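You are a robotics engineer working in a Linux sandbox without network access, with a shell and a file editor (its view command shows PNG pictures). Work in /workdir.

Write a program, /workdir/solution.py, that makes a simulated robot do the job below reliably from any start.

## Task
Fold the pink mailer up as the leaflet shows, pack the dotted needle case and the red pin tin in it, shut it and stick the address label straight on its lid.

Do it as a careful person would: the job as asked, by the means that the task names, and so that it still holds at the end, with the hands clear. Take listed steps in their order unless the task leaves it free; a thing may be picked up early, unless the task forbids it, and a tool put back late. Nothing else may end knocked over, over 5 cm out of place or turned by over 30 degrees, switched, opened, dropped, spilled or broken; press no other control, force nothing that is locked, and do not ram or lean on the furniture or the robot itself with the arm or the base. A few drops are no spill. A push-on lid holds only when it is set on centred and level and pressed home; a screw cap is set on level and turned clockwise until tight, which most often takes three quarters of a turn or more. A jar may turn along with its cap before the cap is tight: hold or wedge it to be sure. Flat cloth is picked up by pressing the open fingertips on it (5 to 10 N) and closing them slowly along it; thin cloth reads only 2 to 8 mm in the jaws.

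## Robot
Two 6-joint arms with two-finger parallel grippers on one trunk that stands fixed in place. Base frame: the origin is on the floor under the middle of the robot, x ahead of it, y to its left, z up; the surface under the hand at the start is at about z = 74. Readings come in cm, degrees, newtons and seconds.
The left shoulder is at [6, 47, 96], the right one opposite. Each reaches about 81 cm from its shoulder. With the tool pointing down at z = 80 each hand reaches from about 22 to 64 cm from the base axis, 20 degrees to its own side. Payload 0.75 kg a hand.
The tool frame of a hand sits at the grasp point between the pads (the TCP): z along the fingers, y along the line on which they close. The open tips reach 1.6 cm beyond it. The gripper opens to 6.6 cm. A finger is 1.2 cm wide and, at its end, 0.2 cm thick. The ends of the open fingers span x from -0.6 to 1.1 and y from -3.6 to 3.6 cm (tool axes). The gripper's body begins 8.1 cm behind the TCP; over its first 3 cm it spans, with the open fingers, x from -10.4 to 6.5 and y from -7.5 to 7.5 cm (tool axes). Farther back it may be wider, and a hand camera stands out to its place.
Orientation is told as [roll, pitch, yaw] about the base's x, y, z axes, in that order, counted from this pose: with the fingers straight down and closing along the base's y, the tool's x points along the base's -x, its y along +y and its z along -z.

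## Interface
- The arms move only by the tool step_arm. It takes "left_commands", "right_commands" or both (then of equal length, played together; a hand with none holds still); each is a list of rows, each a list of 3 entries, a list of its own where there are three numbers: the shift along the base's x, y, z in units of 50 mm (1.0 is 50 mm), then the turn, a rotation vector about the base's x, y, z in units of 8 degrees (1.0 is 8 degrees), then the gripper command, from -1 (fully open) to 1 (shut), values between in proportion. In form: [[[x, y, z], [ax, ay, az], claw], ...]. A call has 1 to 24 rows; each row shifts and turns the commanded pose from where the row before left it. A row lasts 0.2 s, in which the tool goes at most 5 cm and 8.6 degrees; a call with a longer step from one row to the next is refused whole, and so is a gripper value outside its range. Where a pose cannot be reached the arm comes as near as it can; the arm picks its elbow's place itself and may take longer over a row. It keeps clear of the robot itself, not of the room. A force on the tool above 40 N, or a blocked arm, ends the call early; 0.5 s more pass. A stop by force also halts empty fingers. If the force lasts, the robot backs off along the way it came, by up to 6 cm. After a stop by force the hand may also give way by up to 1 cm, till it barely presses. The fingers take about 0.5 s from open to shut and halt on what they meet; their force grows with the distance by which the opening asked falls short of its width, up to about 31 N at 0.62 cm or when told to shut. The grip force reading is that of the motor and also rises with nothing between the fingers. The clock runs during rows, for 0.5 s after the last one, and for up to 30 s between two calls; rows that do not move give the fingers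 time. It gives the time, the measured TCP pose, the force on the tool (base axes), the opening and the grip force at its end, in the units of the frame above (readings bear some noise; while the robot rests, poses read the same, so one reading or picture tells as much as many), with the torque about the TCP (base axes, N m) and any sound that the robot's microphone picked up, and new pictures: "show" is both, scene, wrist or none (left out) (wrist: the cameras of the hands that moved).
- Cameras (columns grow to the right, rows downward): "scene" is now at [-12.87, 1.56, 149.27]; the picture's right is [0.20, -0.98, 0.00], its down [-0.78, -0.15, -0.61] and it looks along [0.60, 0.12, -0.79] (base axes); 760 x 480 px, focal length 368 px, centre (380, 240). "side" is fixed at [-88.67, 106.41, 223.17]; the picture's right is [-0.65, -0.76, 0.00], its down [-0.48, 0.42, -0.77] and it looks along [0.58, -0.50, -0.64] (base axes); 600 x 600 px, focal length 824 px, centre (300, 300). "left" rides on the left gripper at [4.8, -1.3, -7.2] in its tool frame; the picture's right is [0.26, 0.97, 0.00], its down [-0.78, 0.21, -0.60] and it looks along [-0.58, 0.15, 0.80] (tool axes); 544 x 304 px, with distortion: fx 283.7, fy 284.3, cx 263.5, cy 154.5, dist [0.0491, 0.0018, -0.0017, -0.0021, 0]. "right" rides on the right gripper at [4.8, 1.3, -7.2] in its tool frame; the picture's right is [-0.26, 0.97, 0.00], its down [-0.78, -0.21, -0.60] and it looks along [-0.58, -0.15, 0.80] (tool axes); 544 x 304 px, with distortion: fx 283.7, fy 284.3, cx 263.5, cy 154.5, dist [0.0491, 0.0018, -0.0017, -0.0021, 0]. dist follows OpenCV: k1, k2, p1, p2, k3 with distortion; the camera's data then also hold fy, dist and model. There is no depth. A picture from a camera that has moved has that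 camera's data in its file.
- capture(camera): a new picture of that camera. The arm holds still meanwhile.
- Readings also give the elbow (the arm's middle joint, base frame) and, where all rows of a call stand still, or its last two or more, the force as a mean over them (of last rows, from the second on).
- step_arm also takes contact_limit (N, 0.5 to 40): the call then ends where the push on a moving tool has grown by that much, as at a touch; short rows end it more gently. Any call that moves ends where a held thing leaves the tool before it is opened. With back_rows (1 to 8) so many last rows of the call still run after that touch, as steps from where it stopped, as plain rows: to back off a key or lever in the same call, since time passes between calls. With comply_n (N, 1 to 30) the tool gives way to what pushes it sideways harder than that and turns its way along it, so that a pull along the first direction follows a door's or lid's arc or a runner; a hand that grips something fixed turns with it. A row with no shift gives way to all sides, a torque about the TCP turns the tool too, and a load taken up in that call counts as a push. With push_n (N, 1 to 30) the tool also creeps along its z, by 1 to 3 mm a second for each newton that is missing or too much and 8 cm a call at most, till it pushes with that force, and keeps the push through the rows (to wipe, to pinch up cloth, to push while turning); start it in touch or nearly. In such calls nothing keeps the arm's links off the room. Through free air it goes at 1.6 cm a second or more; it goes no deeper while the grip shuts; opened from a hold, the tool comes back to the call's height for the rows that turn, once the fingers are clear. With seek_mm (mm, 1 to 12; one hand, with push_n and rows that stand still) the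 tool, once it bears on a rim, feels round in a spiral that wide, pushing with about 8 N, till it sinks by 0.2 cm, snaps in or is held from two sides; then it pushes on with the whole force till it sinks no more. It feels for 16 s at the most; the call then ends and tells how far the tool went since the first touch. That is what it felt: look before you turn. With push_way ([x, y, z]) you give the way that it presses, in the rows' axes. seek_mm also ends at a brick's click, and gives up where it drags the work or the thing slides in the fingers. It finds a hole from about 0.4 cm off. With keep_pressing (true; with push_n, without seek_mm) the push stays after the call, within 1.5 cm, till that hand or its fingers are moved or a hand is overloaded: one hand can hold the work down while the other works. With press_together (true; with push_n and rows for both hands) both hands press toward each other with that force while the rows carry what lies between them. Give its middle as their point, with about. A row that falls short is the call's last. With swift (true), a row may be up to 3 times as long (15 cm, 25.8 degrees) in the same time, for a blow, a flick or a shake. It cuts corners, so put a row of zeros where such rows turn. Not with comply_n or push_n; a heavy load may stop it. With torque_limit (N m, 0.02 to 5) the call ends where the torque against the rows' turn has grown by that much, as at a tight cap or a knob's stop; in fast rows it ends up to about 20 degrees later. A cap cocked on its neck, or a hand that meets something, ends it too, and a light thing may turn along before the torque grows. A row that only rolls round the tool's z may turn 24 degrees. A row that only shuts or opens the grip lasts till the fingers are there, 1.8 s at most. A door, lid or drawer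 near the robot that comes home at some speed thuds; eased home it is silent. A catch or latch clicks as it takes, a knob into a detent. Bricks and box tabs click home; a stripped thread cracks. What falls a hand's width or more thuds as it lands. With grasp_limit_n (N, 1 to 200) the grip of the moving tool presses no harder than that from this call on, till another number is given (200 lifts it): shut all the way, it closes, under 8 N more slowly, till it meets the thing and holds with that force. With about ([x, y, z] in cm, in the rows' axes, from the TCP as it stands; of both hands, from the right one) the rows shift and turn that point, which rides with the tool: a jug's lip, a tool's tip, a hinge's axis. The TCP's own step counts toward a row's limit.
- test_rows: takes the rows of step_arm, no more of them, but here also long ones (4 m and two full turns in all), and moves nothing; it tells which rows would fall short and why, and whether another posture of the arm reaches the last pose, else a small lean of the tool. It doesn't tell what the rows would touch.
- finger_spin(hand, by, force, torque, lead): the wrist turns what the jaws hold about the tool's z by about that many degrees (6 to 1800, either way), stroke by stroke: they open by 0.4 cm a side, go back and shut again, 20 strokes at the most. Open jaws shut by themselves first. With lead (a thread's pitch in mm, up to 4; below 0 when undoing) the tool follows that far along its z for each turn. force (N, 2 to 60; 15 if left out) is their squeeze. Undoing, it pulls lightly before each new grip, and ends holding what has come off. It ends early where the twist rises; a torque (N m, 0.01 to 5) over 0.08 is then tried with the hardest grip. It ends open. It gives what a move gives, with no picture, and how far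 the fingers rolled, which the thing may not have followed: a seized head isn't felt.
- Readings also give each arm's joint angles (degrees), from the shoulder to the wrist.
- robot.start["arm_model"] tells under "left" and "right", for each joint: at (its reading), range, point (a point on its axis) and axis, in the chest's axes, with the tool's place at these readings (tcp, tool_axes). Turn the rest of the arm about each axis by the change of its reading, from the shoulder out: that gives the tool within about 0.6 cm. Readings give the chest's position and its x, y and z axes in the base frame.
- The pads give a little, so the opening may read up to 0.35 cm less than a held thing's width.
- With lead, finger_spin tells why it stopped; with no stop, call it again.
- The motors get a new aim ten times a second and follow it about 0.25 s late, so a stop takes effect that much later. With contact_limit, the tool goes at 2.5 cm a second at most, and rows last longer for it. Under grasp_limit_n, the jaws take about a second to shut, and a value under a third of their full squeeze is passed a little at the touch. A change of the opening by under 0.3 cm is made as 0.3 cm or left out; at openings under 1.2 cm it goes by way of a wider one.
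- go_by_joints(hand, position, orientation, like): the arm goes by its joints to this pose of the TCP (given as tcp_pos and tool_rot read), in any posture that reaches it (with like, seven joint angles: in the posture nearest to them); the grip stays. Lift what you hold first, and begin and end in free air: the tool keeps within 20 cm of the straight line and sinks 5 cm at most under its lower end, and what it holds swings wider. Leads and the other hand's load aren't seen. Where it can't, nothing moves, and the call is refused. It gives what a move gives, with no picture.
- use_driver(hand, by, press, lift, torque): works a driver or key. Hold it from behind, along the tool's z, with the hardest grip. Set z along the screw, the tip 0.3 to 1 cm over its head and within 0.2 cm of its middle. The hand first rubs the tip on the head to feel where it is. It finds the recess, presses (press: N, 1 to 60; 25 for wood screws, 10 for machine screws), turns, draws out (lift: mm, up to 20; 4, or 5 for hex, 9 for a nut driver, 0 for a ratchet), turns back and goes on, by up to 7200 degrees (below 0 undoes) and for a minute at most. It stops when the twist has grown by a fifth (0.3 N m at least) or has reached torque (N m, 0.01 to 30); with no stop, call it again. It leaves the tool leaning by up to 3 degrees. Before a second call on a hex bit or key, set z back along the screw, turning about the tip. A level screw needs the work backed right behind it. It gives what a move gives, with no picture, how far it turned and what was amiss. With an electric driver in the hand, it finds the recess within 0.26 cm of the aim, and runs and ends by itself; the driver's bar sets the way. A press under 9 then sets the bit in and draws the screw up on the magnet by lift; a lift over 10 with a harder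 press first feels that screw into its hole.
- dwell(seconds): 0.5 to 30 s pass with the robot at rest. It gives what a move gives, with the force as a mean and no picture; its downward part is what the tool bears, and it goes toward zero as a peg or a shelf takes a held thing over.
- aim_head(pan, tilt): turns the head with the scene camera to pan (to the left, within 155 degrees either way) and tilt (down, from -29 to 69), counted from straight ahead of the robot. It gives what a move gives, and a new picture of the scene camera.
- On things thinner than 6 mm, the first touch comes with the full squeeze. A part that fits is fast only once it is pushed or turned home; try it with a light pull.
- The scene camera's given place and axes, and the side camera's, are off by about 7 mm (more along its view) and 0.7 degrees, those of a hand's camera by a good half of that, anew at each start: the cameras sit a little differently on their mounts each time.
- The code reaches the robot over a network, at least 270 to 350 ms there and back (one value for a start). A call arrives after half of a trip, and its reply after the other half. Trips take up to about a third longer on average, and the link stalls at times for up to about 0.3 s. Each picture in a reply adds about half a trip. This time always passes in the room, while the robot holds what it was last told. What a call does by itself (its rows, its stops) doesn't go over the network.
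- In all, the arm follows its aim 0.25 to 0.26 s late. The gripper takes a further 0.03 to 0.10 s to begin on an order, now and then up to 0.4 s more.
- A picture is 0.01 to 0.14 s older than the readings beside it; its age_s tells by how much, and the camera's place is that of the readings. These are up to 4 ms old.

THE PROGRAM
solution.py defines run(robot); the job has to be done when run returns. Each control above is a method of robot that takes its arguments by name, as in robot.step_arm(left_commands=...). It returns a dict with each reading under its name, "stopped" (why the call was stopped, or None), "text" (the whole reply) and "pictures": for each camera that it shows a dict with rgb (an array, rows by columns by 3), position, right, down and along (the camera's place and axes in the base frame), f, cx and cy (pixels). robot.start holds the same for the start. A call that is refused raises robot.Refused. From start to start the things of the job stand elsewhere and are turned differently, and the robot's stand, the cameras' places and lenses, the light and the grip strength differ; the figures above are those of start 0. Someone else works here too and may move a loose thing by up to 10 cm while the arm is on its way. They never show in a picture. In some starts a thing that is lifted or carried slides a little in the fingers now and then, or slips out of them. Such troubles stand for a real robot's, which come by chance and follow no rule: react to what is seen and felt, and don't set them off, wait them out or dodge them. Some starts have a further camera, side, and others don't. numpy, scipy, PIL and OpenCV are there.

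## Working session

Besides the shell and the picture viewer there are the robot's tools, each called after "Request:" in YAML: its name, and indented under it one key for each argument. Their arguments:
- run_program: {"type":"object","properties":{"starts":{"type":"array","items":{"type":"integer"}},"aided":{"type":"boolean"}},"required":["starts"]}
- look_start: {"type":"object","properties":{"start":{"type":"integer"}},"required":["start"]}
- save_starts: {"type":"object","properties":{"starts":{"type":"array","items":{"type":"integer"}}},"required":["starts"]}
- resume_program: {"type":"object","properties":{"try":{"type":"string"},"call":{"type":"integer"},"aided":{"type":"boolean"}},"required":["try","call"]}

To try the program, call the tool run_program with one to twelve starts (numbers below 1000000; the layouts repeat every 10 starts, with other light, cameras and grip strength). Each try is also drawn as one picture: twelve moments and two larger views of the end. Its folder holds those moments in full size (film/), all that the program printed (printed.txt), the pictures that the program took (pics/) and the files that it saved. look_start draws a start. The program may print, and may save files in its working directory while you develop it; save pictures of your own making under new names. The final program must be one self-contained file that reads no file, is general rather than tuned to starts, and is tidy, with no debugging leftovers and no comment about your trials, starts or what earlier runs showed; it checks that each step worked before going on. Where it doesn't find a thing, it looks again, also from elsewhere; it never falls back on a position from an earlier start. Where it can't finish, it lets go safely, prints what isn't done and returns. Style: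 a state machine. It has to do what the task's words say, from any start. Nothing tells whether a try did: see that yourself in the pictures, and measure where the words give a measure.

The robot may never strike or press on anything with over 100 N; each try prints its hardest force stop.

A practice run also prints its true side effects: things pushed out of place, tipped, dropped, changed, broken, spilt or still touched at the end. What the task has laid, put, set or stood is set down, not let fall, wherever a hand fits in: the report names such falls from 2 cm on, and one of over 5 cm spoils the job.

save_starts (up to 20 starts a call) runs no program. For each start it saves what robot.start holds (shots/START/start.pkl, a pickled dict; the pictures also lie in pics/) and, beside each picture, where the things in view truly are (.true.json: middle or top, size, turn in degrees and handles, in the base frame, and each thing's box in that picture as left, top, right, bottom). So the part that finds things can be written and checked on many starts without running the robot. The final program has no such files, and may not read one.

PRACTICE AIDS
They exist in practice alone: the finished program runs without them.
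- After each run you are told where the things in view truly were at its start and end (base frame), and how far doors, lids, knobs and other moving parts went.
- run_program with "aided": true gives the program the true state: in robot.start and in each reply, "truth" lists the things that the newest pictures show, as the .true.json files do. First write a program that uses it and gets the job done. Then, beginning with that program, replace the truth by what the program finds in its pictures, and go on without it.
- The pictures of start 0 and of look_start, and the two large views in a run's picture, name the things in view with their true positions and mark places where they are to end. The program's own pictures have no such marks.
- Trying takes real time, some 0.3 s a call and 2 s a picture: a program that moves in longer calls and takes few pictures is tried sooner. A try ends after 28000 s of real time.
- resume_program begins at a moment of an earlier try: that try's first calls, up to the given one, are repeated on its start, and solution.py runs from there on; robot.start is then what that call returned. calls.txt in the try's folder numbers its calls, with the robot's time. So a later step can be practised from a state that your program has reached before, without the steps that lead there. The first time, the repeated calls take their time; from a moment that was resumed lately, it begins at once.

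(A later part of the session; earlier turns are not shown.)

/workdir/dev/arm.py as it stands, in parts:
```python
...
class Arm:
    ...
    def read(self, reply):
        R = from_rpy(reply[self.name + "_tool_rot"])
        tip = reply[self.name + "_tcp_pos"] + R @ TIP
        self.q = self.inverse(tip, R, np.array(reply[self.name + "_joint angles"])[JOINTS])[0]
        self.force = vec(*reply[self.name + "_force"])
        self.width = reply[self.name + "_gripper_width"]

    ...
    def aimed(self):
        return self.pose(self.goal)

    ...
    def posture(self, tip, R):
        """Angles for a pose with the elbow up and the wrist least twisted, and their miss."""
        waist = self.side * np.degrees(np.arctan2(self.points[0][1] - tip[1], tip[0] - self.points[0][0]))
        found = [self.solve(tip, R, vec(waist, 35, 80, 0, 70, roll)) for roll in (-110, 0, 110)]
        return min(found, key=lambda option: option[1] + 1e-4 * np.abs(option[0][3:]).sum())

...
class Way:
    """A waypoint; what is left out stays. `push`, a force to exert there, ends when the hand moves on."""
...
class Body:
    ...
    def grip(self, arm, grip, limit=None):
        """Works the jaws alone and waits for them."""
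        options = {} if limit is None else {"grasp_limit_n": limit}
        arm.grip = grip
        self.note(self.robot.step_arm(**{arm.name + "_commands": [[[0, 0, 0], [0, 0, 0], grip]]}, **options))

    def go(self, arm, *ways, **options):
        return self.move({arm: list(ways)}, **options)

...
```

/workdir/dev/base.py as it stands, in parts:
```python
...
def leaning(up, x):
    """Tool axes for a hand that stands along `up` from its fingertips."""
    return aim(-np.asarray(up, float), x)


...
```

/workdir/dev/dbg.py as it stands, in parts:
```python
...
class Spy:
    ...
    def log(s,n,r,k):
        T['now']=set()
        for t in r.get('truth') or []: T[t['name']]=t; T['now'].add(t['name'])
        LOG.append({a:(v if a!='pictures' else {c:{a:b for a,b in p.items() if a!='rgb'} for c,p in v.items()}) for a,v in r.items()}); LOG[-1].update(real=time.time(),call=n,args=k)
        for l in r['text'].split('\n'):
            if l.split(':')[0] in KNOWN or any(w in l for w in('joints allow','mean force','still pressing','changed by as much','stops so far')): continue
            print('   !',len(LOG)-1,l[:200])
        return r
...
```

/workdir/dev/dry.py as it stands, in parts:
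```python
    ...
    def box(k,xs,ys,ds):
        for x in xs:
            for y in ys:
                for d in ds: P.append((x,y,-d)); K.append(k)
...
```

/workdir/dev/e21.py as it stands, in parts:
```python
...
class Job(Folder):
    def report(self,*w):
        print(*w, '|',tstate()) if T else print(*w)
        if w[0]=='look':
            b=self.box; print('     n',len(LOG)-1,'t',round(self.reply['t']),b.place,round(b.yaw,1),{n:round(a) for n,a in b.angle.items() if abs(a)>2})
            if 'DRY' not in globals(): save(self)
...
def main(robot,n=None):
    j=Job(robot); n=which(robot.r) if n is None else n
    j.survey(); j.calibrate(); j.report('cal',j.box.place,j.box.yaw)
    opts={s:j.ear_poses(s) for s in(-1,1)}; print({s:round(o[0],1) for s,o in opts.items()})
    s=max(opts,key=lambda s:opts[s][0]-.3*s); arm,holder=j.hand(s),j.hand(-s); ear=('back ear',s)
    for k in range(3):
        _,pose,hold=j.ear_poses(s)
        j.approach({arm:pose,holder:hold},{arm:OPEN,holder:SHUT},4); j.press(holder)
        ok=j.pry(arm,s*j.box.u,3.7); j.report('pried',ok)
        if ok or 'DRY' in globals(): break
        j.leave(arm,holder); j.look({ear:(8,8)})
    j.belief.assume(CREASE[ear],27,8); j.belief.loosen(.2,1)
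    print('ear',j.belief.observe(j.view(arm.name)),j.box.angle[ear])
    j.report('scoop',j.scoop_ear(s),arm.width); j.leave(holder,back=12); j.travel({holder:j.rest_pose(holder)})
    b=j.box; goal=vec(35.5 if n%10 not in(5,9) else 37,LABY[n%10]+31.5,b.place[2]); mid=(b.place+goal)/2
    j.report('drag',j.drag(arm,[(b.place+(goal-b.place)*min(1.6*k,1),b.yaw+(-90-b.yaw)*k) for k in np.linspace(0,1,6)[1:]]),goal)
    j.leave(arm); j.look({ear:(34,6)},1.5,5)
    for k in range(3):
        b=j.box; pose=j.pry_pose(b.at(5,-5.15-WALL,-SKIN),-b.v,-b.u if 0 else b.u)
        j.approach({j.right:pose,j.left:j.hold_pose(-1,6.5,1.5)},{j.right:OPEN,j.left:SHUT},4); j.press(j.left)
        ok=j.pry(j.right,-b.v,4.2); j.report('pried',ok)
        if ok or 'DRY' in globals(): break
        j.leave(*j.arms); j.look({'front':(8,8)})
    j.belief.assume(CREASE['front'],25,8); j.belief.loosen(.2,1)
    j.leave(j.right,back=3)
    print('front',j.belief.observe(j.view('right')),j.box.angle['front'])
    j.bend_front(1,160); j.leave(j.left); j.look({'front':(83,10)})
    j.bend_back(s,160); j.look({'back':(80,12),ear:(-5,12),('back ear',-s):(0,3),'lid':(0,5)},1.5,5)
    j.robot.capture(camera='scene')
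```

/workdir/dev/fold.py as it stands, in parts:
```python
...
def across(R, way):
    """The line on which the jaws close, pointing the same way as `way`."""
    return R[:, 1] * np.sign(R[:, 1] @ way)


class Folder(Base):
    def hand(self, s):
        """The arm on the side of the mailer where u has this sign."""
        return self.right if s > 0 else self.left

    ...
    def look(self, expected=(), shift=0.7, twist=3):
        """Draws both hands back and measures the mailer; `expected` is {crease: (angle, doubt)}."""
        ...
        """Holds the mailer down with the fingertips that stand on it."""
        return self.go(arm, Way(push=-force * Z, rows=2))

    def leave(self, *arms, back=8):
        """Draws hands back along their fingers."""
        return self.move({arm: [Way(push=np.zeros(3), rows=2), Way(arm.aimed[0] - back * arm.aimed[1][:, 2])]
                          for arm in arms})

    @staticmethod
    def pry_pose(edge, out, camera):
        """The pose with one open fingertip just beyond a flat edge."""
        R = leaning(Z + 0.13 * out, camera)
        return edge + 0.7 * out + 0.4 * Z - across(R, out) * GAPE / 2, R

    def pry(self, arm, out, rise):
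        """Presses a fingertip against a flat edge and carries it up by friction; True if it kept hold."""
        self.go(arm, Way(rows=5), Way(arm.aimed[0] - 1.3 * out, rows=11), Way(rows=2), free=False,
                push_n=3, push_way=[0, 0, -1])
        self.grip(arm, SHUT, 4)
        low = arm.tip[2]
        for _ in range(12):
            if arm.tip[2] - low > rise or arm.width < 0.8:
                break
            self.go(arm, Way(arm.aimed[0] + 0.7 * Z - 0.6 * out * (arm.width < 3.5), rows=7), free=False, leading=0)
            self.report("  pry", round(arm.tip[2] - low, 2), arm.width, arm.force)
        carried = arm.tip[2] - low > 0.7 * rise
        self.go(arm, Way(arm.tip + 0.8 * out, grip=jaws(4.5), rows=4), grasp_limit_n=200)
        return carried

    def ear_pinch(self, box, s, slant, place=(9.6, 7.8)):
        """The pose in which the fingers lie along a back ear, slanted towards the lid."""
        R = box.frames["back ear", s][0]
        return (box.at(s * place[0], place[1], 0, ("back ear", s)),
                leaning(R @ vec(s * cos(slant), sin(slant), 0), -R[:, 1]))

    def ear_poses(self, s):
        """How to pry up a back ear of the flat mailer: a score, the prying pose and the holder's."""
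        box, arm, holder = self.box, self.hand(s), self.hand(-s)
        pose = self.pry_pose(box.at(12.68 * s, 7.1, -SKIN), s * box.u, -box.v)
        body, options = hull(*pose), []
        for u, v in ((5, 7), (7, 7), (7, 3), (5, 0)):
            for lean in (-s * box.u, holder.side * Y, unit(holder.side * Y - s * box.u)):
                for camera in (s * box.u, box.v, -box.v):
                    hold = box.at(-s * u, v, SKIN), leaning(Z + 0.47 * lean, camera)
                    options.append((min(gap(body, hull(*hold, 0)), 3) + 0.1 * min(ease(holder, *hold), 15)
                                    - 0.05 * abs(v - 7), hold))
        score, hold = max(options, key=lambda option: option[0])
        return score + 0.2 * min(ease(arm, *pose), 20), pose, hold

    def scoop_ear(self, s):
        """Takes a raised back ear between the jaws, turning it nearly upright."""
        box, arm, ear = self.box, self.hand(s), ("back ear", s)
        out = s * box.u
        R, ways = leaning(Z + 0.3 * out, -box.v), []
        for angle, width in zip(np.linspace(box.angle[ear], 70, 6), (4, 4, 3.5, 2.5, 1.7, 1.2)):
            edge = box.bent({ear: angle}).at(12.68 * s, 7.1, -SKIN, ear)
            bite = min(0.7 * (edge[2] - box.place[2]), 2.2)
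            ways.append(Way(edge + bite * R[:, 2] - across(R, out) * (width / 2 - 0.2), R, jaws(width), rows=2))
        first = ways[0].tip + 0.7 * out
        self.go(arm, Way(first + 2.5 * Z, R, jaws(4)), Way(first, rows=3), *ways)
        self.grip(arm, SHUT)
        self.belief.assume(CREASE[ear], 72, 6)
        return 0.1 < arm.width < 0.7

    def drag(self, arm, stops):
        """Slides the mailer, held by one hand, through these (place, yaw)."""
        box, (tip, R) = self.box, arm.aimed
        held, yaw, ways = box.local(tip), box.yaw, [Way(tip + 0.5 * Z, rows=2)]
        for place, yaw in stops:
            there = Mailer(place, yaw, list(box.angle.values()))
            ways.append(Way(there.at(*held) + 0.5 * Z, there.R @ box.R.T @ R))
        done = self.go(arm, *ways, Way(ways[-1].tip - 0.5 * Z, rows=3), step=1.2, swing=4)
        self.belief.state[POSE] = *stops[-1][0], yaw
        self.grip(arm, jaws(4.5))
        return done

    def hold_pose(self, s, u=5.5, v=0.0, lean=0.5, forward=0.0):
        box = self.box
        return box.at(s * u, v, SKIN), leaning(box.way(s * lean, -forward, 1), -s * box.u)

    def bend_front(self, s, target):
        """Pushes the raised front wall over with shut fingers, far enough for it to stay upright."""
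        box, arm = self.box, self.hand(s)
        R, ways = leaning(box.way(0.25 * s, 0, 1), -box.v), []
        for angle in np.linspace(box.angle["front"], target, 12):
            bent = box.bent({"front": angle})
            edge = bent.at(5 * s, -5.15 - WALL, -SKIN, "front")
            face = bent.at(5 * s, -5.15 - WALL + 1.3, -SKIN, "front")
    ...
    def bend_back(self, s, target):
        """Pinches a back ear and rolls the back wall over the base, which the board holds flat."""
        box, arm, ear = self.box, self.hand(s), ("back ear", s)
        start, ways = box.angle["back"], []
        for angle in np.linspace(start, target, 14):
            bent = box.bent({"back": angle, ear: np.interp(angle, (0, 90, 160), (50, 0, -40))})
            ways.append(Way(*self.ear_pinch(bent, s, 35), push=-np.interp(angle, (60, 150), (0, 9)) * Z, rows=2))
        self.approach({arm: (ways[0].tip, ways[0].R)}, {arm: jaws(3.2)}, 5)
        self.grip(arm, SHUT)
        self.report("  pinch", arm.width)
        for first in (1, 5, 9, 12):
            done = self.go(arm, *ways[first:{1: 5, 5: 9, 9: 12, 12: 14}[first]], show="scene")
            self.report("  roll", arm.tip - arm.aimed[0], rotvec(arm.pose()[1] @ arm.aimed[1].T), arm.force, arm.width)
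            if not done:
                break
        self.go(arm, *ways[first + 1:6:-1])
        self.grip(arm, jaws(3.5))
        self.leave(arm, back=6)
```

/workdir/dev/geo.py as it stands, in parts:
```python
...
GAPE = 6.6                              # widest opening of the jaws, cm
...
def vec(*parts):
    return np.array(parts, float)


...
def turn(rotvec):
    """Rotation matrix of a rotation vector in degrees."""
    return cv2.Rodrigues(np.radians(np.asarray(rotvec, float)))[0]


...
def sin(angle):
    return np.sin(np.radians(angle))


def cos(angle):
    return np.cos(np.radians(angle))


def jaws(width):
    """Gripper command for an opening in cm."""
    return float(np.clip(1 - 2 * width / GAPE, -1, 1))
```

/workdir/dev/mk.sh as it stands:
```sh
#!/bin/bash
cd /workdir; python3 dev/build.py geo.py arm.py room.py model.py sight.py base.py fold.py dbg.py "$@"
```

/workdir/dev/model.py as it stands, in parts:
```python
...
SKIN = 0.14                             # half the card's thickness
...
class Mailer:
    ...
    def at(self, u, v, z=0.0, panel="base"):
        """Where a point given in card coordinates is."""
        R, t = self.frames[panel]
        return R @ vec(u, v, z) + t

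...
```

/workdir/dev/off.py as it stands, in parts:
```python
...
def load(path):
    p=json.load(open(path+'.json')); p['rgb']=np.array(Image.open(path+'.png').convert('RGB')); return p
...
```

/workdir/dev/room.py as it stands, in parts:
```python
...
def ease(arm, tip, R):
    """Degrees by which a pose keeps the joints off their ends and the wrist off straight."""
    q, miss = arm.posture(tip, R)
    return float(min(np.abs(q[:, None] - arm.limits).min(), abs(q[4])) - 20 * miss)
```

```bash
cd /workdir; python3 - <<'E'
s=open('dev/fold.py').read()
a=s.index('    def ear_pinch'); b=s.index('    def ear_poses')
s=s[:a]+'''    @staticmethod
    def ear_pinch(box, s):
        """The pose in which the fingers lie along a back ear, slanted towards the lid."""
        R = box.frames["back ear", s][0]
        return box.at(9.9 * s, 8.0, 0, ("back ear", s)), leaning(R @ vec(s * cos(36), sin(36), 0), R[:, 1])

'''+s[b:]
s=s.replace('''        pose = self.pry_pose(box.at(12.68 * s, 7.1, -SKIN), s * box.u, -box.v)
''','''        pose = max((self.pry_pose(box.at(12.68 * s, 7.1, -SKIN), s * box.u, camera) for camera in (-box.v, box.v)),
                   key=lambda option: -abs(arm.posture(*option)[0][5] - 50))
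''')
s=s.replace("R, ways = leaning(Z + 0.3 * out, -box.v), []","R, ways = leaning(Z + 0.25 * out, box.v * (box.v @ arm.aimed[1][:, 0])), []")
s=s.replace("box.angle[ear], 70, 6)","box.angle[ear], 74, 6)").replace("CREASE[ear], 72, 6","CREASE[ear], 76, 6")
s=s.replace('''        self.grip(arm, jaws(4.5))
        return done
''','''        return done

    def tilt_back(self, s, bend=48):
        """Tips the back wall up a little by the ear that is held, and lets go."""
        box, arm, (tip, R) = self.box, self.hand(s), self.hand(s).aimed
        point, axis = box.hinges["back"]
        ways = [Way(point + turn(axis * angle) @ (tip - point), turn(axis * angle) @ R, push=-4 * Z, rows=2)
                for angle in np.linspace(0, bend, 7)]
        self.go(arm, *ways[1:], Way(rows=3))
        self.report("  tilted", arm.tip - arm.aimed[0], arm.force)
        self.go(arm, *ways[-2:2:-1])
        self.grip(arm, jaws(4.5))
''')
s=s.replace('np.interp(angle, (0, 90, 160), (50, 0, -40))','np.interp(angle, (20, 90, 160), (40, 0, -32))').replace('self.ear_pinch(bent, s, 35)','self.ear_pinch(bent, s)')
open('dev/fold.py','w').write(s)
s=open('dev/e21.py').read()
s=s.replace("j.leave(arm); j.look({ear:(34,6)},1.5,5)","j.tilt_back(s); j.leave(arm); j.look({ear:(37,6),'back':(20,8)},1.5,5)")
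open('dev/e21.py','w').write(s)
E
dev/mk.sh e21.py; (python3 dev/dry.py 7,5 > tmp/d1 & python3 dev/dry.py 0,8 >tmp/d2; wait; cat tmp/d1 tmp/d2) | grep '==\|\[[a-z_]*:\|^{\|Error\|time' | sed "s/; . finger-('back ear', -\?1) 0.[35] @.//"
```

```text
== start 7
{-1: 8.5, 1: 8.5}
sim time 141 calls 49
== start 5
{-1: 5.2, 1: 8.3}
    [bend_back:949] r feeder -0.2 rail@7
    [bend_back:953] r feeder -0.7 d405@3
    [bend_back:953] r feeder -0.7 d405@0
    [bend_back:957] r feeder -0.7 d405@3
    [bend_back:959] r feeder -0.2 d405@0
    [look:814] r feeder -0.7 d405@0
sim time 142 calls 49
== start 0
{-1: 8.0, 1: -29.9}
    [main:1009] hands 0.5 @0
    [scoop_ear:889] l plate 0.3 rail@1
sim time 145 calls 50
== start 8
    [calibrate:782] l reach -2.5 @3
{-1: -5.7, 1: -39.5}
    [main:1009] l reach -0.2 @3; l limit 0.0 [ 66.3  70.   21.8  -7.2  86.1 -13.4] @3; hands 0.4 @0
    [pry:845] l reach -2.6 @1; l limit 0.0 [ 66.   70.   22.8  -7.2  83.3 -13.3] @0
    [pry:855] l reach -1.2 @0; l limit 0.0 [ 65.   70.   15.5  -7.1  87.1 -14.8] @0
    [scoop_ear:889] l reach 0.4 @7; l limit 0.0 [ 66.8  70.   23.9 -13.8  82.9 -11.9] @7
    [drag:901] l limit 0.0 [ 66.8  69.9  23.7 -13.8  83.2 -12. ] @0
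sim time 146 calls 50
```

```bash
cd /workdir; python3 - <<'E'
s=open('dev/fold.py').read()
a=s.index('    @staticmethod\n    def pry_pose'); b=s.index('    def pry(')
s=s[:a]+'''    @staticmethod
    def pry_pose(edge, out, camera, aside=0.0):
        """The pose with one open fingertip just beyond a flat edge."""
        R = leaning(Z + 0.13 * out + aside, camera)
        return edge + 0.7 * out + 0.4 * Z - across(R, out) * GAPE / 2, R

'''+s[b:]
a=s.index('        pose = max((self.pry_pose'); b=s.index('        body, options')
s=s[:a]+'''        poses = [self.pry_pose(box.at(12.68 * s, 7.1, -SKIN), s * box.u, camera, aside * box.v)
                 for aside in (0, 0.12, -0.12, 0.24, -0.24) for camera in (-box.v, box.v)]
        pose = max(poses, key=lambda pose: min(ease(arm, *pose), 12) - 12 * abs(pose[1][:, 2] @ box.v)
                   - 0.01 * abs(arm.posture(*pose)[0][5] - 50))
'''+s[b:]
s=s.replace("R, ways = leaning(Z + 0.25 * out, box.v * (box.v @ arm.aimed[1][:, 0])), []","R, ways = turn(7 * np.cross(Z, out)) @ arm.aimed[1], []")
open('dev/fold.py','w').write(s)
s=open('dev/e21.py').read()
s=s.replace("opts={s:j.ear_poses(s) for s in(-1,1)}; print({s:round(o[0],1) for s,o in opts.items()})\n    s=max(opts,key=lambda s:opts[s][0]-.3*s);","s=-1;")
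s=s.replace("_,pose,hold=j.ear_poses(s)","_,pose,hold=j.ear_poses(s); print('{',_,pose[1][:,2]@j.box.v)")
open('dev/e21.py','w').write(s)
E
dev/mk.sh e21.py; (python3 dev/dry.py 3,5 > tmp/d1 & python3 dev/dry.py 9,8 >tmp/d2; wait; cat tmp/d1 tmp/d2) | grep '==\|\[[a-z_]*:\|^{\|Error\|time' | sed "s/; . finger-('back ear', -\?1) 0.[35] @.//"
```

```text
== start 3
{ 8.5 -8.582631441891786e-19
sim time 141 calls 49
== start 5
{ 7.263132438032531 0.23153040518449255
    [pry:855] l tips-table 0.5 @0
sim time 142 calls 49
== start 9
{ 8.494964086913846 -1.1569244798588118e-18
sim time 141 calls 49
== start 8
    [calibrate:782] l reach -2.5 @3
{ 7.53131261011181 -0.23153040518449255
    [pry:855] l tips-table 0.4 @0
sim time 145 calls 50
```

Request:
run_program:
  starts: [7,5,0,3]

```text
start 7: the program ran to its end; ended at 272 s after 89 calls; force stops 0; side effects: none; picture: runs/028_start7/film.png
truly, at the start (base frame, cm): pink mailer middle [34.7, 1.0, 75.0], turned -95.0 degrees; dotted needle case middle [54.7, 28.7, 75.7], turned 35.0 degrees; pink mailer inside top [35.1, 1.0, 75.2], turned -95.0 degrees; red pin tin middle [31.1, 30.2, 75.7], turned 161.0 degrees; address label middle [40.8, -32.6, 82.4], turned -91.0 degrees; pink mailer left inner wall middle [36.2, 18.1, 75.0], turned to -0.0 degrees (shut 90.0, open 0.0); pink mailer left wall top middle [35.9, 15.2, 75.0], turned to -0.0 degrees (shut 90.0, open 0.0); pink mailer left outer wall middle [35.7, 12.1, 75.0], turned to 0.0 degrees (shut 90.0, open 0.0); pink mailer right wall top middle [33.5, -13.1, 75.0], turned to -0.0 degrees (shut 90.0, open 0.0); pink mailer left back ear middle [43.3, 10.6, 75.0], turned to 0.0 degrees (shut 90.0, open 0.0); pink mailer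 right outer wall middle [33.8, -10.0, 75.0], turned to 0.0 degrees (shut 90.0, open 0.0); pink mailer right inner wall middle [33.3, -16.1, 75.0], turned to -0.0 degrees (shut 90.0, open 0.0); pink mailer left front ear middle [27.9, 11.9, 75.0], turned to -0.0 degrees (shut 90.0, open 0.0); pink mailer right front ear middle [26.1, -8.5, 75.0], turned to -0.0 degrees (shut 90.0, open 0.0); pink mailer right back ear middle [41.6, -9.8, 75.0], turned to 0.0 degrees (shut 90.0, open 0.0); black project board middle [40.9, -3.6, 74.4], turned -91.0 degrees
truly, at the end (base frame, cm): pink mailer middle [33.8, -0.8, 75.1], turned -91.0 degrees; dotted needle case middle [54.7, 28.7, 75.7], turned 35.0 degrees; pink mailer inside top [34.2, -0.8, 75.2], turned -91.0 degrees; red pin tin middle [31.2, 30.2, 75.7], turned 161.0 degrees; address label middle [40.8, -32.7, 82.4], turned -91.0 degrees; pink mailer left inner wall middle [34.0, 16.3, 75.1], turned to -0.0 degrees (shut 90.0, open 0.0); pink mailer right wall top middle [33.6, -15.0, 75.0], turned to 0.0 degrees (shut 90.0, open 0.0); pink mailer right inner wall middle [33.6, -18.0, 75.0], turned to -0.0 degrees (shut 90.0, open 0.0); pink mailer left wall top middle [34.0, 13.3, 75.1], turned to 0.0 degrees (shut 90.0, open 0.0); pink mailer right outer wall middle [33.7, -11.9, 75.0], turned to -0.0 degrees (shut 90.0, open 0.0); pink mailer left outer wall middle [33.9, 10.3, 75.1], turned to -0.0 degrees (shut 90.0, open 0.0); pink mailer right back ear middle [41.4, -11.2, 75.1], turned to 0.2 degrees (shut 90.0, open 0.0); pink mailer right front ear middle [25.9, -11.0, 75.1], turned to 0.7 degrees (shut 90.0, open 0.0); pink mailer left front ear middle [26.2, 9.5, 75.1], turned to 0.0 degrees (shut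 90.0, open 0.0); pink mailer left back ear middle [41.7, 9.3, 75.1], turned to 0.2 degrees (shut 90.0, open 0.0); black project board middle [40.9, -3.7, 74.4], turned -91.0 degrees
truly, parts that move: pink mailer left inner wall turns from 90 (shut) to 0 (open) degrees: -0 at the start, -0 to -0 on the way, -0 at the end; pink mailer left wall top turns from 90 (shut) to 0 (open) degrees: -0 at the start, -0 to -0 on the way, 0 at the end; pink mailer left outer wall turns from 90 (shut) to 0 (open) degrees: 0 at the start, 0 to 0.8 on the way, -0 at the end; pink mailer right wall top turns from 90 (shut) to 0 (open) degrees: -0 at the start, -0 to -0 on the way, 0 at the end; pink mailer left back ear turns from 90 (shut) to 0 (open) degrees: 0 at the start, 0 to 13.2 on the way, 0.2 at the end; pink mailer right outer wall turns from 90 (shut) to 0 (open) degrees: 0 at the start, 0 to 0.5 on the way, -0 at the end; pink mailer right inner wall turns from 90 (shut) to 0 (open) degrees: -0 at the start, -0 to -0 on the way, -0 at the end; pink mailer left front ear turns from 90 (shut) to 0 (open) degrees: -0 at the start, -0 to -0 on the way, 0 at the end

start 5: the program ran to its end; ended at 260 s after 86 calls; force stops 0; side effects: none; picture: runs/028_start5/film.png
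truly, at the start (base frame, cm): pink mailer middle [39.4, -9.0, 75.0], turned -90.0 degrees; dotted needle case middle [58.7, 27.3, 75.7], turned 93.0 degrees; pink mailer inside top [39.8, -9.0, 75.2], turned -90.0 degrees; red pin tin middle [42.6, 28.8, 75.3], turned 34.0 degrees; address label middle [47.1, -37.9, 82.4], turned -90.0 degrees; pink mailer right front ear middle [31.7, -19.2, 75.0], turned to -0.0 degrees (shut 90.0, open 0.0); pink mailer front wall middle [31.6, -9.0, 75.0], turned to 0.0 degrees (shut 90.0, open 0.0); pink mailer right outer wall middle [39.5, -20.1, 75.0], turned to -0.0 degrees (shut 90.0, open 0.0); pink mailer right wall top middle [39.5, -23.2, 75.0], turned to -0.0 degrees (shut 90.0, open 0.0); pink mailer right inner wall middle [39.5, -26.2, 75.0], turned to -0.0 degrees (shut 90.0, open 0.0); pink mailer left front ear middle [31.6, 1.2, 75.0], turned to -0.0 degrees (shut 90.0, open 0.0); pink mailer right back ear middle [47.2, -19.2, 75.0], turned to 0.0 degrees (shut 90.0, open 0.0); pink mailer left inner wall middle [39.3, 8.2, 75.0], turned to -0.0 degrees (shut 90.0, open 0.0); pink mailer back wall middle [47.3, -8.9, 75.0], turned to -0.0 degrees (shut 90.0, open 0.0); black project board middle [46.4, -8.9, 74.4], turned -90.0 degrees; pink mailer left wall top middle [39.4, 5.2, 75.0], turned to -0.0 degrees (shut 90.0, open 0.0)
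truly, at the end (base frame, cm): pink mailer middle [40.8, -8.7, 75.1], turned -82.0 degrees; dotted needle case middle [58.8, 27.4, 75.7], turned 93.0 degrees; pink mailer inside top [41.2, -8.7, 75.2], turned -82.0 degrees; red pin tin middle [42.7, 28.9, 75.3], turned 34.0 degrees; address label middle [47.1, -37.9, 82.4], turned -90.0 degrees; pink mailer right inner wall middle [43.3, -25.7, 75.1], turned to -0.0 degrees (shut 90.0, open 0.0); pink mailer left inner wall middle [38.3, 8.3, 75.1], turned to -0.0 degrees (shut 90.0, open 0.0); pink mailer right wall top middle [42.9, -22.8, 75.1], turned to -0.0 degrees (shut 90.0, open 0.0); pink mailer left wall top middle [38.8, 5.3, 75.1], turned to -0.0 degrees (shut 90.0, open 0.0); pink mailer right outer wall middle [42.4, -19.7, 75.1], turned to 0.0 degrees (shut 90.0, open 0.0); pink mailer left outer wall middle [39.2, 2.3, 75.1], turned to 0.4 degrees (shut 90.0, open 0.0); pink mailer right front ear middle [34.6, -20.0, 75.1], turned to -0.0 degrees (shut 90.0, open 0.0); pink mailer left front ear middle [31.6, 0.3, 75.1], turned to 0.0 degrees (shut 90.0, open 0.0); pink mailer right back ear middle [50.0, -17.7, 75.1], turned to 0.2 degrees (shut 90.0, open 0.0); pink mailer left back ear middle [47.0, 2.5, 75.3], turned to 5.8 degrees (shut 90.0, open 0.0); label feeder middle [51.7, -37.9, 78.6], turned -90.0 degrees
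truly, parts that move: pink mailer right front ear turns from 90 (shut) to 0 (open) degrees: -0 at the start, -0 to -0 on the way, -0 at the end; pink mailer front wall turns from 90 (shut) to 0 (open) degrees: 0 at the start, 0 to 8.4 on the way, 0.6 at the end; pink mailer right outer wall turns from 90 (shut) to 0 (open) degrees: -0 at the start, -0 to 0.1 on the way, 0 at the end; pink mailer right wall top turns from 90 (shut) to 0 (open) degrees: -0 at the start, -0 to -0 on the way, -0 at the end; pink mailer right inner wall turns from 90 (shut) to 0 (open) degrees: -0 at the start, -0 to -0 on the way, -0 at the end; pink mailer left front ear turns from 90 (shut) to 0 (open) degrees: -0 at the start, -0 to -0 on the way, 0 at the end; pink mailer right back ear turns from 90 (shut) to 0 (open) degrees: 0 at the start, 0 to 0.2 on the way, 0.2 at the end; pink mailer left inner wall turns from 90 (shut) to 0 (open) degrees: -0 at the start, -0 to -0 on the way, -0 at the end

start 0: the program ran to its end; ended at 275 s after 91 calls; force stops 0; side effects: none; picture: runs/028_start0/film.png
truly, at the start (base frame, cm): pink mailer middle [40.1, -9.2, 75.0], turned 5.0 degrees; dotted needle case middle [56.9, 28.1, 75.7], turned 62.0 degrees; pink mailer inside top [40.1, -8.8, 75.2], turned 5.0 degrees; red pin tin middle [32.0, 26.2, 75.7], turned -23.0 degrees; address label middle [40.8, -29.2, 82.4], turned -91.0 degrees; pink mailer left front ear middle [30.7, -17.8, 75.0], turned to -0.0 degrees (shut 90.0, open 0.0); pink mailer left outer wall middle [29.1, -10.2, 75.0], turned to -0.0 degrees (shut 90.0, open 0.0); pink mailer left wall top middle [26.0, -10.5, 75.0], turned to -0.0 degrees (shut 90.0, open 0.0); pink mailer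 front wall middle [40.9, -17.0, 75.0], turned to 0.0 degrees (shut 90.0, open 0.0); pink mailer left inner wall middle [23.0, -10.8, 75.0], turned to -0.0 degrees (shut 90.0, open 0.0); pink mailer left back ear middle [29.2, -2.4, 75.0], turned to 0.0 degrees (shut 90.0, open 0.0); pink mailer back wall middle [39.4, -1.3, 75.0], turned to -0.0 degrees (shut 90.0, open 0.0); label feeder middle [45.3, -29.3, 78.6], turned -91.0 degrees; pink mailer tuck flap middle [38.0, 13.7, 75.0], turned to -0.0 degrees (shut 90.0, open 0.0); black project board middle [41.0, -0.2, 74.4], turned -91.0 degrees; pink mailer right front ear middle [51.0, -15.9, 75.0], turned to -0.0 degrees (shut 90.0, open 0.0)
truly, at the end (base frame, cm): pink mailer middle [40.4, -9.2, 75.0], turned 6.0 degrees; dotted needle case middle [56.9, 28.1, 75.7], turned 62.0 degrees; pink mailer inside top [40.4, -8.8, 75.2], turned 6.0 degrees; red pin tin middle [32.1, 26.2, 75.7], turned -23.0 degrees; address label middle [40.8, -29.2, 82.4], turned -91.0 degrees; pink mailer left front ear middle [31.1, -18.0, 75.0], turned to 0.0 degrees (shut 90.0, open 0.0); pink mailer tuck flap middle [38.1, 13.6, 75.1], turned to 0.8 degrees (shut 90.0, open 0.0); pink mailer left outer wall middle [29.4, -10.4, 75.0], turned to 0.0 degrees (shut 90.0, open 0.0); pink mailer front wall middle [41.2, -17.1, 75.0], turned to -0.0 degrees (shut 90.0, open 0.0); pink mailer left wall top middle [26.3, -10.7, 75.1], turned to -0.0 degrees (shut 90.0, open 0.0); pink mailer left inner wall middle [23.3, -11.0, 75.1], turned to -0.0 degrees (shut 90.0, open 0.0); pink mailer left back ear middle [30.0, -2.5, 76.6], turned to 42.8 degrees (shut 90.0, open 0.0); pink mailer lid middle [38.8, 6.3, 75.0], turned to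 -0.0 degrees (shut 90.0, open 0.0); pink mailer left lid wing middle [29.7, 5.4, 75.1], turned to 0.3 degrees (shut 90.0, open 0.0); pink mailer back wall middle [39.6, -1.4, 75.0], turned to 0.0 degrees (shut 90.0, open 0.0); label feeder middle [45.4, -29.3, 78.6], turned -91.0 degrees
truly, parts that move: pink mailer left front ear turns from 90 (shut) to 0 (open) degrees: -0 at the start, -0 to -0 on the way, 0 at the end; pink mailer left outer wall turns from 90 (shut) to 0 (open) degrees: -0 at the start, -0 to -0 on the way, 0 at the end; pink mailer left wall top turns from 90 (shut) to 0 (open) degrees: -0 at the start, -0 to -0 on the way, -0 at the end; pink mailer front wall turns from 90 (shut) to 0 (open) degrees: 0 at the start, 0 to 0 on the way, -0 at the end; pink mailer left inner wall turns from 90 (shut) to 0 (open) degrees: -0 at the start, -0 to -0 on the way, -0 at the end; pink mailer left back ear turns from 90 (shut) to 0 (open) degrees: 0 at the start, 0 to 81.9 on the way, 42.8 at the end; pink mailer back wall turns from 90 (shut) to 0 (open) degrees: -0 at the start, -0.1 to 0.1 on the way, 0 at the end; pink mailer tuck flap turns from 90 (shut) to 0 (open) degrees: -0 at the start, -0 to 0.8 on the way, 0.8 at the end

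start 3: the program ran to its end; ended at 284 s after 96 calls; force stops 0; side effects: none; picture: runs/028_start3/film.png
truly, at the start (base frame, cm): pink mailer middle [31.0, 3.3, 75.0], turned -63.0 degrees; dotted needle case middle [49.7, 36.8, 75.7], turned 57.0 degrees; pink mailer inside top [31.4, 3.4, 75.2], turned -63.0 degrees; red pin tin middle [36.6, 40.0, 75.3], turned -25.0 degrees; address label middle [36.9, -27.0, 82.4], turned -90.0 degrees; pink mailer right outer wall middle [36.0, -6.7, 75.0], turned to 0.0 degrees (shut 90.0, open 0.0); pink mailer right wall top middle [37.4, -9.4, 75.0], turned to -0.0 degrees (shut 90.0, open 0.0); black project board middle [36.1, 2.0, 74.4], turned -90.0 degrees; pink mailer right back ear middle [42.5, -2.4, 75.0], turned to 0.0 degrees (shut 90.0, open 0.0); pink mailer right front ear middle [28.7, -9.4, 75.0], turned to -0.0 degrees (shut 90.0, open 0.0); pink mailer right inner wall middle [38.7, -12.1, 75.0], turned to -0.0 degrees (shut 90.0, open 0.0); pink mailer back wall middle [38.1, 6.8, 75.0], turned to -0.0 degrees (shut 90.0, open 0.0); pink mailer front wall middle [24.0, -0.3, 75.0], turned to 0.0 degrees (shut 90.0, open 0.0); pink mailer right lid wing middle [49.2, 2.1, 75.0], turned to 0.0 degrees (shut 90.0, open 0.0); pink mailer lid middle [45.0, 10.3, 75.0], turned to -0.0 degrees (shut 90.0, open 0.0); pink mailer left outer wall middle [26.0, 13.2, 75.0], turned to -0.0 degrees (shut 90.0, open 0.0)
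truly, at the end (base frame, cm): pink mailer middle [35.0, 4.8, 75.1], turned -88.0 degrees; dotted needle case middle [49.8, 36.8, 75.7], turned 57.0 degrees; pink mailer inside top [35.4, 4.8, 75.2], turned -88.0 degrees; red pin tin middle [36.6, 40.1, 75.3], turned -25.0 degrees; address label middle [36.9, -27.0, 82.4], turned -90.0 degrees; pink mailer right lid wing middle [42.6, -4.1, 85.4], turned to 0.9 degrees (shut 90.0, open 0.0); pink mailer left lid wing middle [42.0, 14.3, 85.4], turned to 0.2 degrees (shut 90.0, open 0.0); pink mailer left inner wall middle [34.5, 22.0, 75.3], turned to 1.1 degrees (shut 90.0, open 0.0); pink mailer right inner wall middle [35.6, -12.3, 75.1], turned to 0.3 degrees (shut 90.0, open 0.0); pink mailer left wall top middle [34.6, 19.0, 75.1], turned to 1.1 degrees (shut 90.0, open 0.0); pink mailer right wall top middle [35.5, -9.3, 75.1], turned to 0.5 degrees (shut 90.0, open 0.0); pink mailer right back ear middle [41.1, -5.2, 77.6], turned to -1.2 degrees (shut 90.0, open 0.0); pink mailer left outer wall middle [34.7, 15.9, 75.1], turned to 0.6 degrees (shut 90.0, open 0.0); pink mailer right outer wall middle [35.4, -6.3, 75.1], turned to -0.1 degrees (shut 90.0, open 0.0); pink mailer left back ear middle [40.3, 15.2, 77.6], turned to 3.4 degrees (shut 90.0, open 0.0); pink mailer left front ear middle [26.9, 14.8, 75.1], turned to 1.3 degrees (shut 90.0, open 0.0)
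truly, parts that move: pink mailer right outer wall turns from 90 (shut) to 0 (open) degrees: 0 at the start, -0.1 to 0.8 on the way, -0.1 at the end; pink mailer right wall top turns from 90 (shut) to 0 (open) degrees: -0 at the start, -0 to 0.6 on the way, 0.5 at the end; pink mailer right back ear turns from 90 (shut) to 0 (open) degrees: 0 at the start, -1.2 to 1 on the way, -1.2 at the end; pink mailer right front ear turns from 90 (shut) to 0 (open) degrees: -0 at the start, -0 to 1.1 on the way, 1 at the end; pink mailer right inner wall turns from 90 (shut) to 0 (open) degrees: -0 at the start, -0 to 0.4 on the way, 0.3 at the end; pink mailer back wall turns from 90 (shut) to 0 (open) degrees: -0 at the start, -0.4 to 142.2 on the way, 77.6 at the end; pink mailer front wall turns from 90 (shut) to 0 (open) degrees: 0 at the start, 0 to 7.6 on the way, 0 at the end; pink mailer right lid wing turns from 90 (shut) to 0 (open) degrees: 0 at the start, 0 to 0.9 on the way, 0.9 at the end
```

```bash
cd /workdir; for s in 3 7; do echo == $s; grep -v '^left\|^right\|^model\|^cal' runs/028_start$s/out.txt | awk '/  pry/{printf "%s/%s ", $2,$3; next}{print substr($0,1,170)}'; done
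```

```text
== 3
{ 8.5 -5.706223282456905e-19
0.02/5.7 0.13/5.38 1.01/5.35 1.97/4.6 2.67/4.17 3.6/2.75 4.72/0.0 pried True | 
ear 0.9903846153846154 30.78543789569585
scoop True 0.2 | 
drag True [35.5   4.5  75.08] | 
  tilted [ 0.2   0.44 -0.05] [-2.2  3.  10.3] | 
look [1. 1.] | 
     n 30 t 88 [34.69  4.86 75.06] -91.1 {'back': 15, ('back ear', -1): 42}
0.01/4.55 0.09/3.73 0.25/2.67 0.62/2.7 2.0/1.38 2.52/0.0 pried False | 
look [1. 1.] | 
     n 45 t 132 [35.19  4.77 75.05] -88.1 {'back': 15, ('back ear', -1): 42}
-0.0/4.35 0.04/3.73 0.23/2.88 0.54/2.9 1.89/1.3 2.46/0.0 pried False | 
look [1. 1.] | 
     n 60 t 178 [35.67  4.81 75.04] -84.5 {'back': 15, ('back ear', -1): 42}
-0.01/5.15 0.02/4.2 0.13/3.2 0.58/3.2 1.94/1.88 2.72/0.0 pried False | 
look [1. 1.] | 
     n 75 t 222 [36.09  4.84 75.03] -81.6 {'back': 15, ('back ear', -1): 42}
front 1.0 1.5144497110401465
  bent [ 1.   -1.48 -1.36] [-1.8 -3.9  1.4] | 
look [1.   0.97] | 
     n 83 t 245 [36.1   4.83 75.03] -81.6 {'front': 83, 'back': 15, ('back ear', -1): 42}
  pinch 0.2 | 
  roll [ 0.03 -0.03  0.15] [0.36 1.9  0.18] [ 2.  -0.5 -0.9] 0.2 | 
  roll [-0.06  0.33 -0.29] [ 0.86  1.42 -0.33] [ 2.2 -0.7 -0.9] 0.2 | 
  roll [ 0.    0.48 -0.31] [1.56 1.94 0.12] [ 3.5 -1.   1.3] 0.2 | 
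  roll [ 0.43  0.7  -0.1 ] [0.13 2.67 1.49] [-1.6  3.9 17.5] 0.57 | 
look [0.99 0.85] | 
     n 95 t 283 [34.84  5.06 75.03] -87.9 {'front': 86, 'back': 78, ('back ear', -1): 4}
real 807
== 7
{ 8.5 -2.277985167194751e-19
-0.05/4.59 0.0/3.78 0.3/3.44 0.91/3.47 2.24/1.24 3.05/0.0 pried True | 
ear 0.8913043478260869 10.152834836993376
scoop False 0.0 | 
drag True [35.5  -1.1  75.05] | 
  tilted [-0.1   0.29 -0.38] [ 0.2 -0.6  1.2] | 
look [0.43 0.27] | 
     n 29 t 87 [35.5  -1.1  75.05] -90.0 {'back': 20, ('back ear', -1): 37}
pried False | 
look [0.93 0.9 ] | 
     n 38 t 117 [34.81  0.59 75.02] -95.8 {('back ear', -1): 37}
0.04/3.78 0.07/3.16 0.38/2.82 0.86/2.82 1.27/2.85 2.81/0.09 pried False | 
look [0.93 0.9 ] | 
     n 53 t 162 [35.47  0.45 75.03] -92.1 {('back ear', -1): 36}
-0.0/4.4 0.08/3.19 0.35/3.19 0.7/3.22 2.39/1.61 2.81/0.0 pried False | 
look [0.94 0.9 ] | 
     n 68 t 208 [35.99  0.33 75.03] -89.2 {('back ear', -1): 36}
front 0.9104477611940298 0.6953782648097193
  bent [ 0.76 -1.32 -1.36] [-1.5 -1.3  0.7] | 
look [0.92 0.88] | 
     n 76 t 232 [36.    0.32 75.03] -89.2 {'front': 83, ('back ear', -1): 35}
  pinch 0.0 | 
  roll [-0.47 -0.19 -0.54] [ 0.93  0.81 -0.63] [ 3.7 -1.3 -1.6] 0.0 | 
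  roll [-0.45  0.06 -0.81] [ 1.43  0.63 -0.51] [ 2.3 -0.9 -2.2] 0.0 | 
  roll [-0.71  0.39 -1.24] [ 2.35  1.38 -0.69] [ 1.8 -0.7 -3.4] 0.0 | 
  roll [-0.88  0.73 -1.52] [ 2.97  1.97 -0.79] [0.8 0.  1.6] 0.0 | 
look [0.5  0.44] | 
     n 88 t 271 [36.    0.32 75.03] -89.2 {'front': 83, 'back': 80, ('back ear', -1): -5}
real 704
```

```bash
cd /workdir; cat > dev/lg.py <<'E'
import pickle,sys,numpy as np
np.set_printoptions(precision=2,suppress=True,linewidth=220)
L=pickle.load(open(f'/workdir/runs/{sys.argv[1]}/log.pkl','rb'))
a,b=map(int,sys.argv[2].split(':')); hs=[h for h in('left','right') if len(sys.argv)<4 or h[0] in sys.argv[3]]
for i,r in list(enumerate(L))[a:b]:
    if 't' not in r or 'left_tcp_pos' not in r: print(i,r['call']); continue
    print(i,round(r['t'],1),*[f"{h[0]}{np.array(r[h+'_tcp_pos'])}F{np.array(r[h+'_force']).round().astype(int)}w{r[h+'_gripper_width']}/{r[h+'_gripper_force']}" for h in hs],r['stopped'] or '')
E
python3 dev/lg.py 028_start7 9:19; echo;  python3 dev/lg.py 028_start3 9:21; echo; python3 dev/lg.py 028_start3 32:42;  python3 dev/lg.py 028_start3 87:93 l; grep -h pried runs/028_start[05]/out.txt | tr '\n' ' '
```

```text
9 31.4 l[42.66 11.16 76.76]F[-2  2  1]w6.6/0.1 r[41.73 -6.13 77.02]F[ 4  4 24]w0.0/24.9 
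10 35.8 l[43.09 10.37 76.72]F[-4  5  5]w6.6/0.0 r[41.71 -6.15 77.01]F[ 3  4 25]w0.0/24.9 
11 41.8 l[43.16 10.6  76.65]F[-5  8  5]w5.74/3.1 r[41.7  -6.21 77.01]F[ 4  2 26]w0.0/24.4 
12 44.0 l[43.37 11.1  76.61]F[0 5 1]w4.59/2.7 r[41.71 -6.24 77.01]F[ 3  2 28]w0.0/24.9 
13 46.8 l[43.41 11.48 76.66]F[ 1  6 -2]w3.78/3.6 r[41.7  -6.26 77.01]F[ 2  0 26]w0.0/24.7 
14 49.6 l[43.42 11.59 76.96]F[ 1  5 -2]w3.44/2.3 r[41.69 -6.26 77.01]F[ 2  1 27]w0.0/25.1 
15 51.8 l[43.46 11.44 77.57]F[-3  8 -2]w3.47/4.2 r[41.69 -6.28 77.01]F[ 2  0 27]w0.0/25.2 
16 55.2 l[42.43  8.74 78.88]F[ 0  1 -1]w1.24/0.1 r[41.69 -6.29 77.01]F[ 2  0 25]w0.0/25.3 
17 57.5 l[42.58  8.24 79.69]F[-1  1  0]w0.0/24.5 r[41.68 -6.29 77.01]F[ 2  2 26]w0.0/24.7 
18 59.2 l[42.5   9.11 78.95]F[ 2 -3 -2]w4.5/0.1 r[41.68 -6.3  77.01]F[ 2  1 26]w0.0/25.0 

9 31.7 l[32.79 15.59 77.22]F[-2  1  2]w6.6/0.0 r[39.79  0.94 76.64]F[ 3  2 30]w0.0/18.5 
10 36.1 l[33.23 14.82 76.77]F[-4  7  2]w6.6/0.0 r[39.78  0.92 76.64]F[ 4  2 30]w0.0/19.0 
11 41.9 l[33.19 14.89 76.71]F[-6  8  3]w6.35/4.3 r[39.78  0.88 76.64]F[ 3  4 27]w0.0/18.7 
12 44.1 l[33.08 15.14 76.73]F[-3  6 -1]w5.7/3.1 r[39.78  0.86 76.64]F[ 3  2 29]w0.0/18.8 
13 46.4 l[33.02 15.24 76.83]F[-3  5 -2]w5.38/3.2 r[39.78  0.84 76.64]F[ 3  1 28]w0.0/18.2 
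14 48.6 l[33.05 15.19 77.71]F[-2  4 -2]w5.35/2.7 r[39.78  0.83 76.64]F[ 3  1 28]w0.0/18.5 
15 51.3 l[33.06 15.17 78.67]F[-3  6  1]w4.6/4.5 r[39.78  0.8  76.63]F[ 2  3 28]w0.0/18.4 
16 53.5 l[33.12 15.02 79.38]F[-2  4  2]w4.17/3.4 r[39.78  0.79 76.63]F[ 3  1 28]w0.0/17.9 
17 55.8 l[33.23 14.81 80.31]F[-2  4  2]w2.75/2.1 r[39.78  0.77 76.63]F[ 2  2 28]w0.0/18.5 
18 58.0 l[33.52 13.88 81.43]F[0 1 0]w0.0/19.8 r[39.78  0.77 76.63]F[ 1  2 29]w0.0/18.8 
19 59.6 l[33.03 14.45 81.14]F[ 2 -2 -1]w4.55/0.1 r[39.77  0.77 76.63]F[ 2  0 28]w0.0/18.8 
20 capture

32 96.2 l[36.53 12.18 76.55]F[-5  7 12]w0.0/19.5 r[26.63 -0.36 76.96]F[-2 -2  1]w6.6/0.0 
33 97.3 l[36.53 12.19 76.46]F[ 2  0 22]w0.0/19.9 r[26.65 -0.33 76.96]F[-2 -3  0]w6.6/0.1 
34 101.8 l[36.53 12.2  76.45]F[ 1  1 29]w0.0/19.9 r[27.32  0.2  76.88]F[-4 -4  2]w6.6/0.1 
35 107.6 l[36.55 12.22 76.44]F[ 3  0 28]w0.0/19.6 r[26.62  0.31 76.75]F[-6 -4  8]w5.05/2.1 
36 109.8 l[36.55 12.22 76.44]F[ 2  0 29]w0.0/19.7 r[26.41  0.3  76.76]F[-5  0 -1]w4.55/2.5 
37 112.0 l[36.56 12.23 76.45]F[ 3 -1 28]w0.0/19.7 r[26.12  0.22 76.84]F[-4  1 -2]w3.73/2.9 
38 114.7 l[36.58 12.22 76.45]F[ 3 -1 26]w0.0/19.2 r[25.91 -0.08 77.  ]F[-4  0 -3]w2.67/2.9 
39 117.0 l[36.62 12.2  76.45]F[ 3  0 26]w0.0/19.7 r[26.1  -0.14 77.37]F[-8 -3 -4]w2.7/3.9 
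40 119.2 l[36.63 12.2  76.45]F[ 3  1 27]w0.0/19.9 r[29.16 -0.43 78.75]F[ 1  0 -2]w1.38/0.1 
41 121.4 l[36.62 12.2  76.45]F[ 2 -1 27]w0.0/19.7 r[29.67 -0.46 79.27]F[ 0  0 -2]w0.0/7.1 
87 259.8 l[40.32 16.73 78.38]F[ 2  0 -1]w0.2/24.8 
88 263.2 l[38.65 17.01 77.89]F[ 2 -1 -1]w0.2/24.8 
89 266.0 l[37.36 16.72 77.72]F[ 4 -1  1]w0.2/25.2 
90 268.1 l[36.72 16.38 77.51]F[-2  4 18]w0.57/25.3 
91 273.1 l[38.85 16.92 77.69]F[-2  1  2]w0.2/25.1 
92 274.4 l[38.84 16.91 77.69]F[-2  1  1]w3.5/0.0 
pried True |  pried False |  pried False |  pried False |  pried True |  pried False |  pried False |  pried False |  
```

```bash
cd /workdir; sed -n 4,40p dev/e19.py | grep -n -i 'seq\|push\|go(' | cut -c1-260; echo; sed -n 1,40p dev/e18.py | grep -i 'seq\|push\|go(' | cut -c1-260; for s in 0 5; do echo == $s; grep 'pr[yi]' runs/028_start$s/out.txt | awk '/  pry/{printf "%s/%s ", $2,$3; next}{print substr($0,1,170)}'; done; grep -A1 'scoop' runs/028_start[05]/out.txt | cut -c1-100;  python3 dev/lg.py 028_start0 19:25 l
```

```text
2:    seq=iter({7:'ACBDEAB',9:'CDEABCD',5:'EABCDEA'}[s])
6:        key=next(seq); tilt,pn,over,jaw,step=P[key]
14:        b.move({oth:[Way(hold,rows=3),Way(push=-20*Z,rows=2)],arm:[Way(p+.5*Z,rows=3)]},grasp_limit_n=200)
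17:        b.go(arm,Way(rows=5),Way(a0,rows=11),Way(rows=2),free=False,push_n=pn,push_way=[0,0,-1])
20:        b.go(arm,Way(a0+3*Z),step=step,free=False); t3=ft(); w3=arm.width; F3=F@arm.force
21:        b.go(arm,Way(a0+6*Z-1*out),step=step*1.5,free=False); t4=ft(); w4=arm.width

    seq=iter({7:'ACBDEFACBDEF',9:'CDEFABCDEFAB',5:'EFABCDEFABCD'}[s])
        key=next(seq); tilt,pn,N,jaw=P[key]
        b.move({oth:[Way(hold,rows=3),Way(push=-22*Z,rows=2)],arm:[Way(p+.6*Z,rows=3)]},grasp_limit_n=200)
        b.go(arm,Way(rows=5),Way(a0,rows=7),Way(push=-N*out,rows=7),Way(rows=2),free=False,push_n=pn,push_way=[0,0,-1])
        arc=lambda k:Way(a0+r*(sin(k)*Z-(1-cos(k))*out),push=N*(-out*cos(k)-Z*sin(k))*(1-k/160))
        b.go(arm,*[arc(k) for k in (5,10,15,20,25)],step=.15,free=False); t3=ft(); w3=arm.width
        b.go(arm,*[arc(k) for k in (35,45,55,65,75)],step=.4,free=False); t4=ft(); w4=arm.width
== 0
-0.03/3.47 0.13/2.92 0.84/2.96 1.48/3.0 1.89/3.0 3.42/0.0 pried True | 
0.28/2.77 0.5/2.69 0.95/2.73 1.9/2.65 2.17/0.39 pried False | 
0.23/3.04 0.6/2.5 1.37/1.01 1.66/0.51 pried False | 
0.29/2.85 0.41/2.77 1.16/1.33 1.78/0.43 pried False | 
== 5
-0.08/5.25 -0.1/4.9 -0.09/3.98 0.24/3.66 0.99/3.34 3.03/1.78 4.37/0.0 pried True | 
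-0.04/5.15 0.17/4.22 1.24/2.27 1.81/0.0 pried False | 
-0.01/5.5 0.08/4.82 0.63/3.84 1.92/1.84 2.47/0.0 pried False | 
0.03/5.15 0.18/4.19 1.26/3.17 1.92/0.0 pried False | 
runs/028_start0/out.txt:scoop False 0.0 | 
runs/028_start0/out.txt-drag True [35.5   2.3  75.18] | 
--
runs/028_start5/out.txt:scoop False 0.0 | 
runs/028_start5/out.txt-drag True [37.   -6.4  75.07] | 
19 capture
20 62.6 l[30.42 -3.86 79.47]F[ 0  1 -1]w1.25/0.1 
21 63.8 l[30.42 -3.84 79.55]F[-1  1 -1]w0.0/21.1 
22 65.9 l[30.44 -3.88 79.63]F[ 0  0 -1]w0.0/20.8 
23 68.1 l[30.48 -3.91 79.71]F[0 0 0]w0.0/21.6 
24 73.8 l[40.28 11.88 80.59]F[-3  2  2]w0.0/20.9 
```

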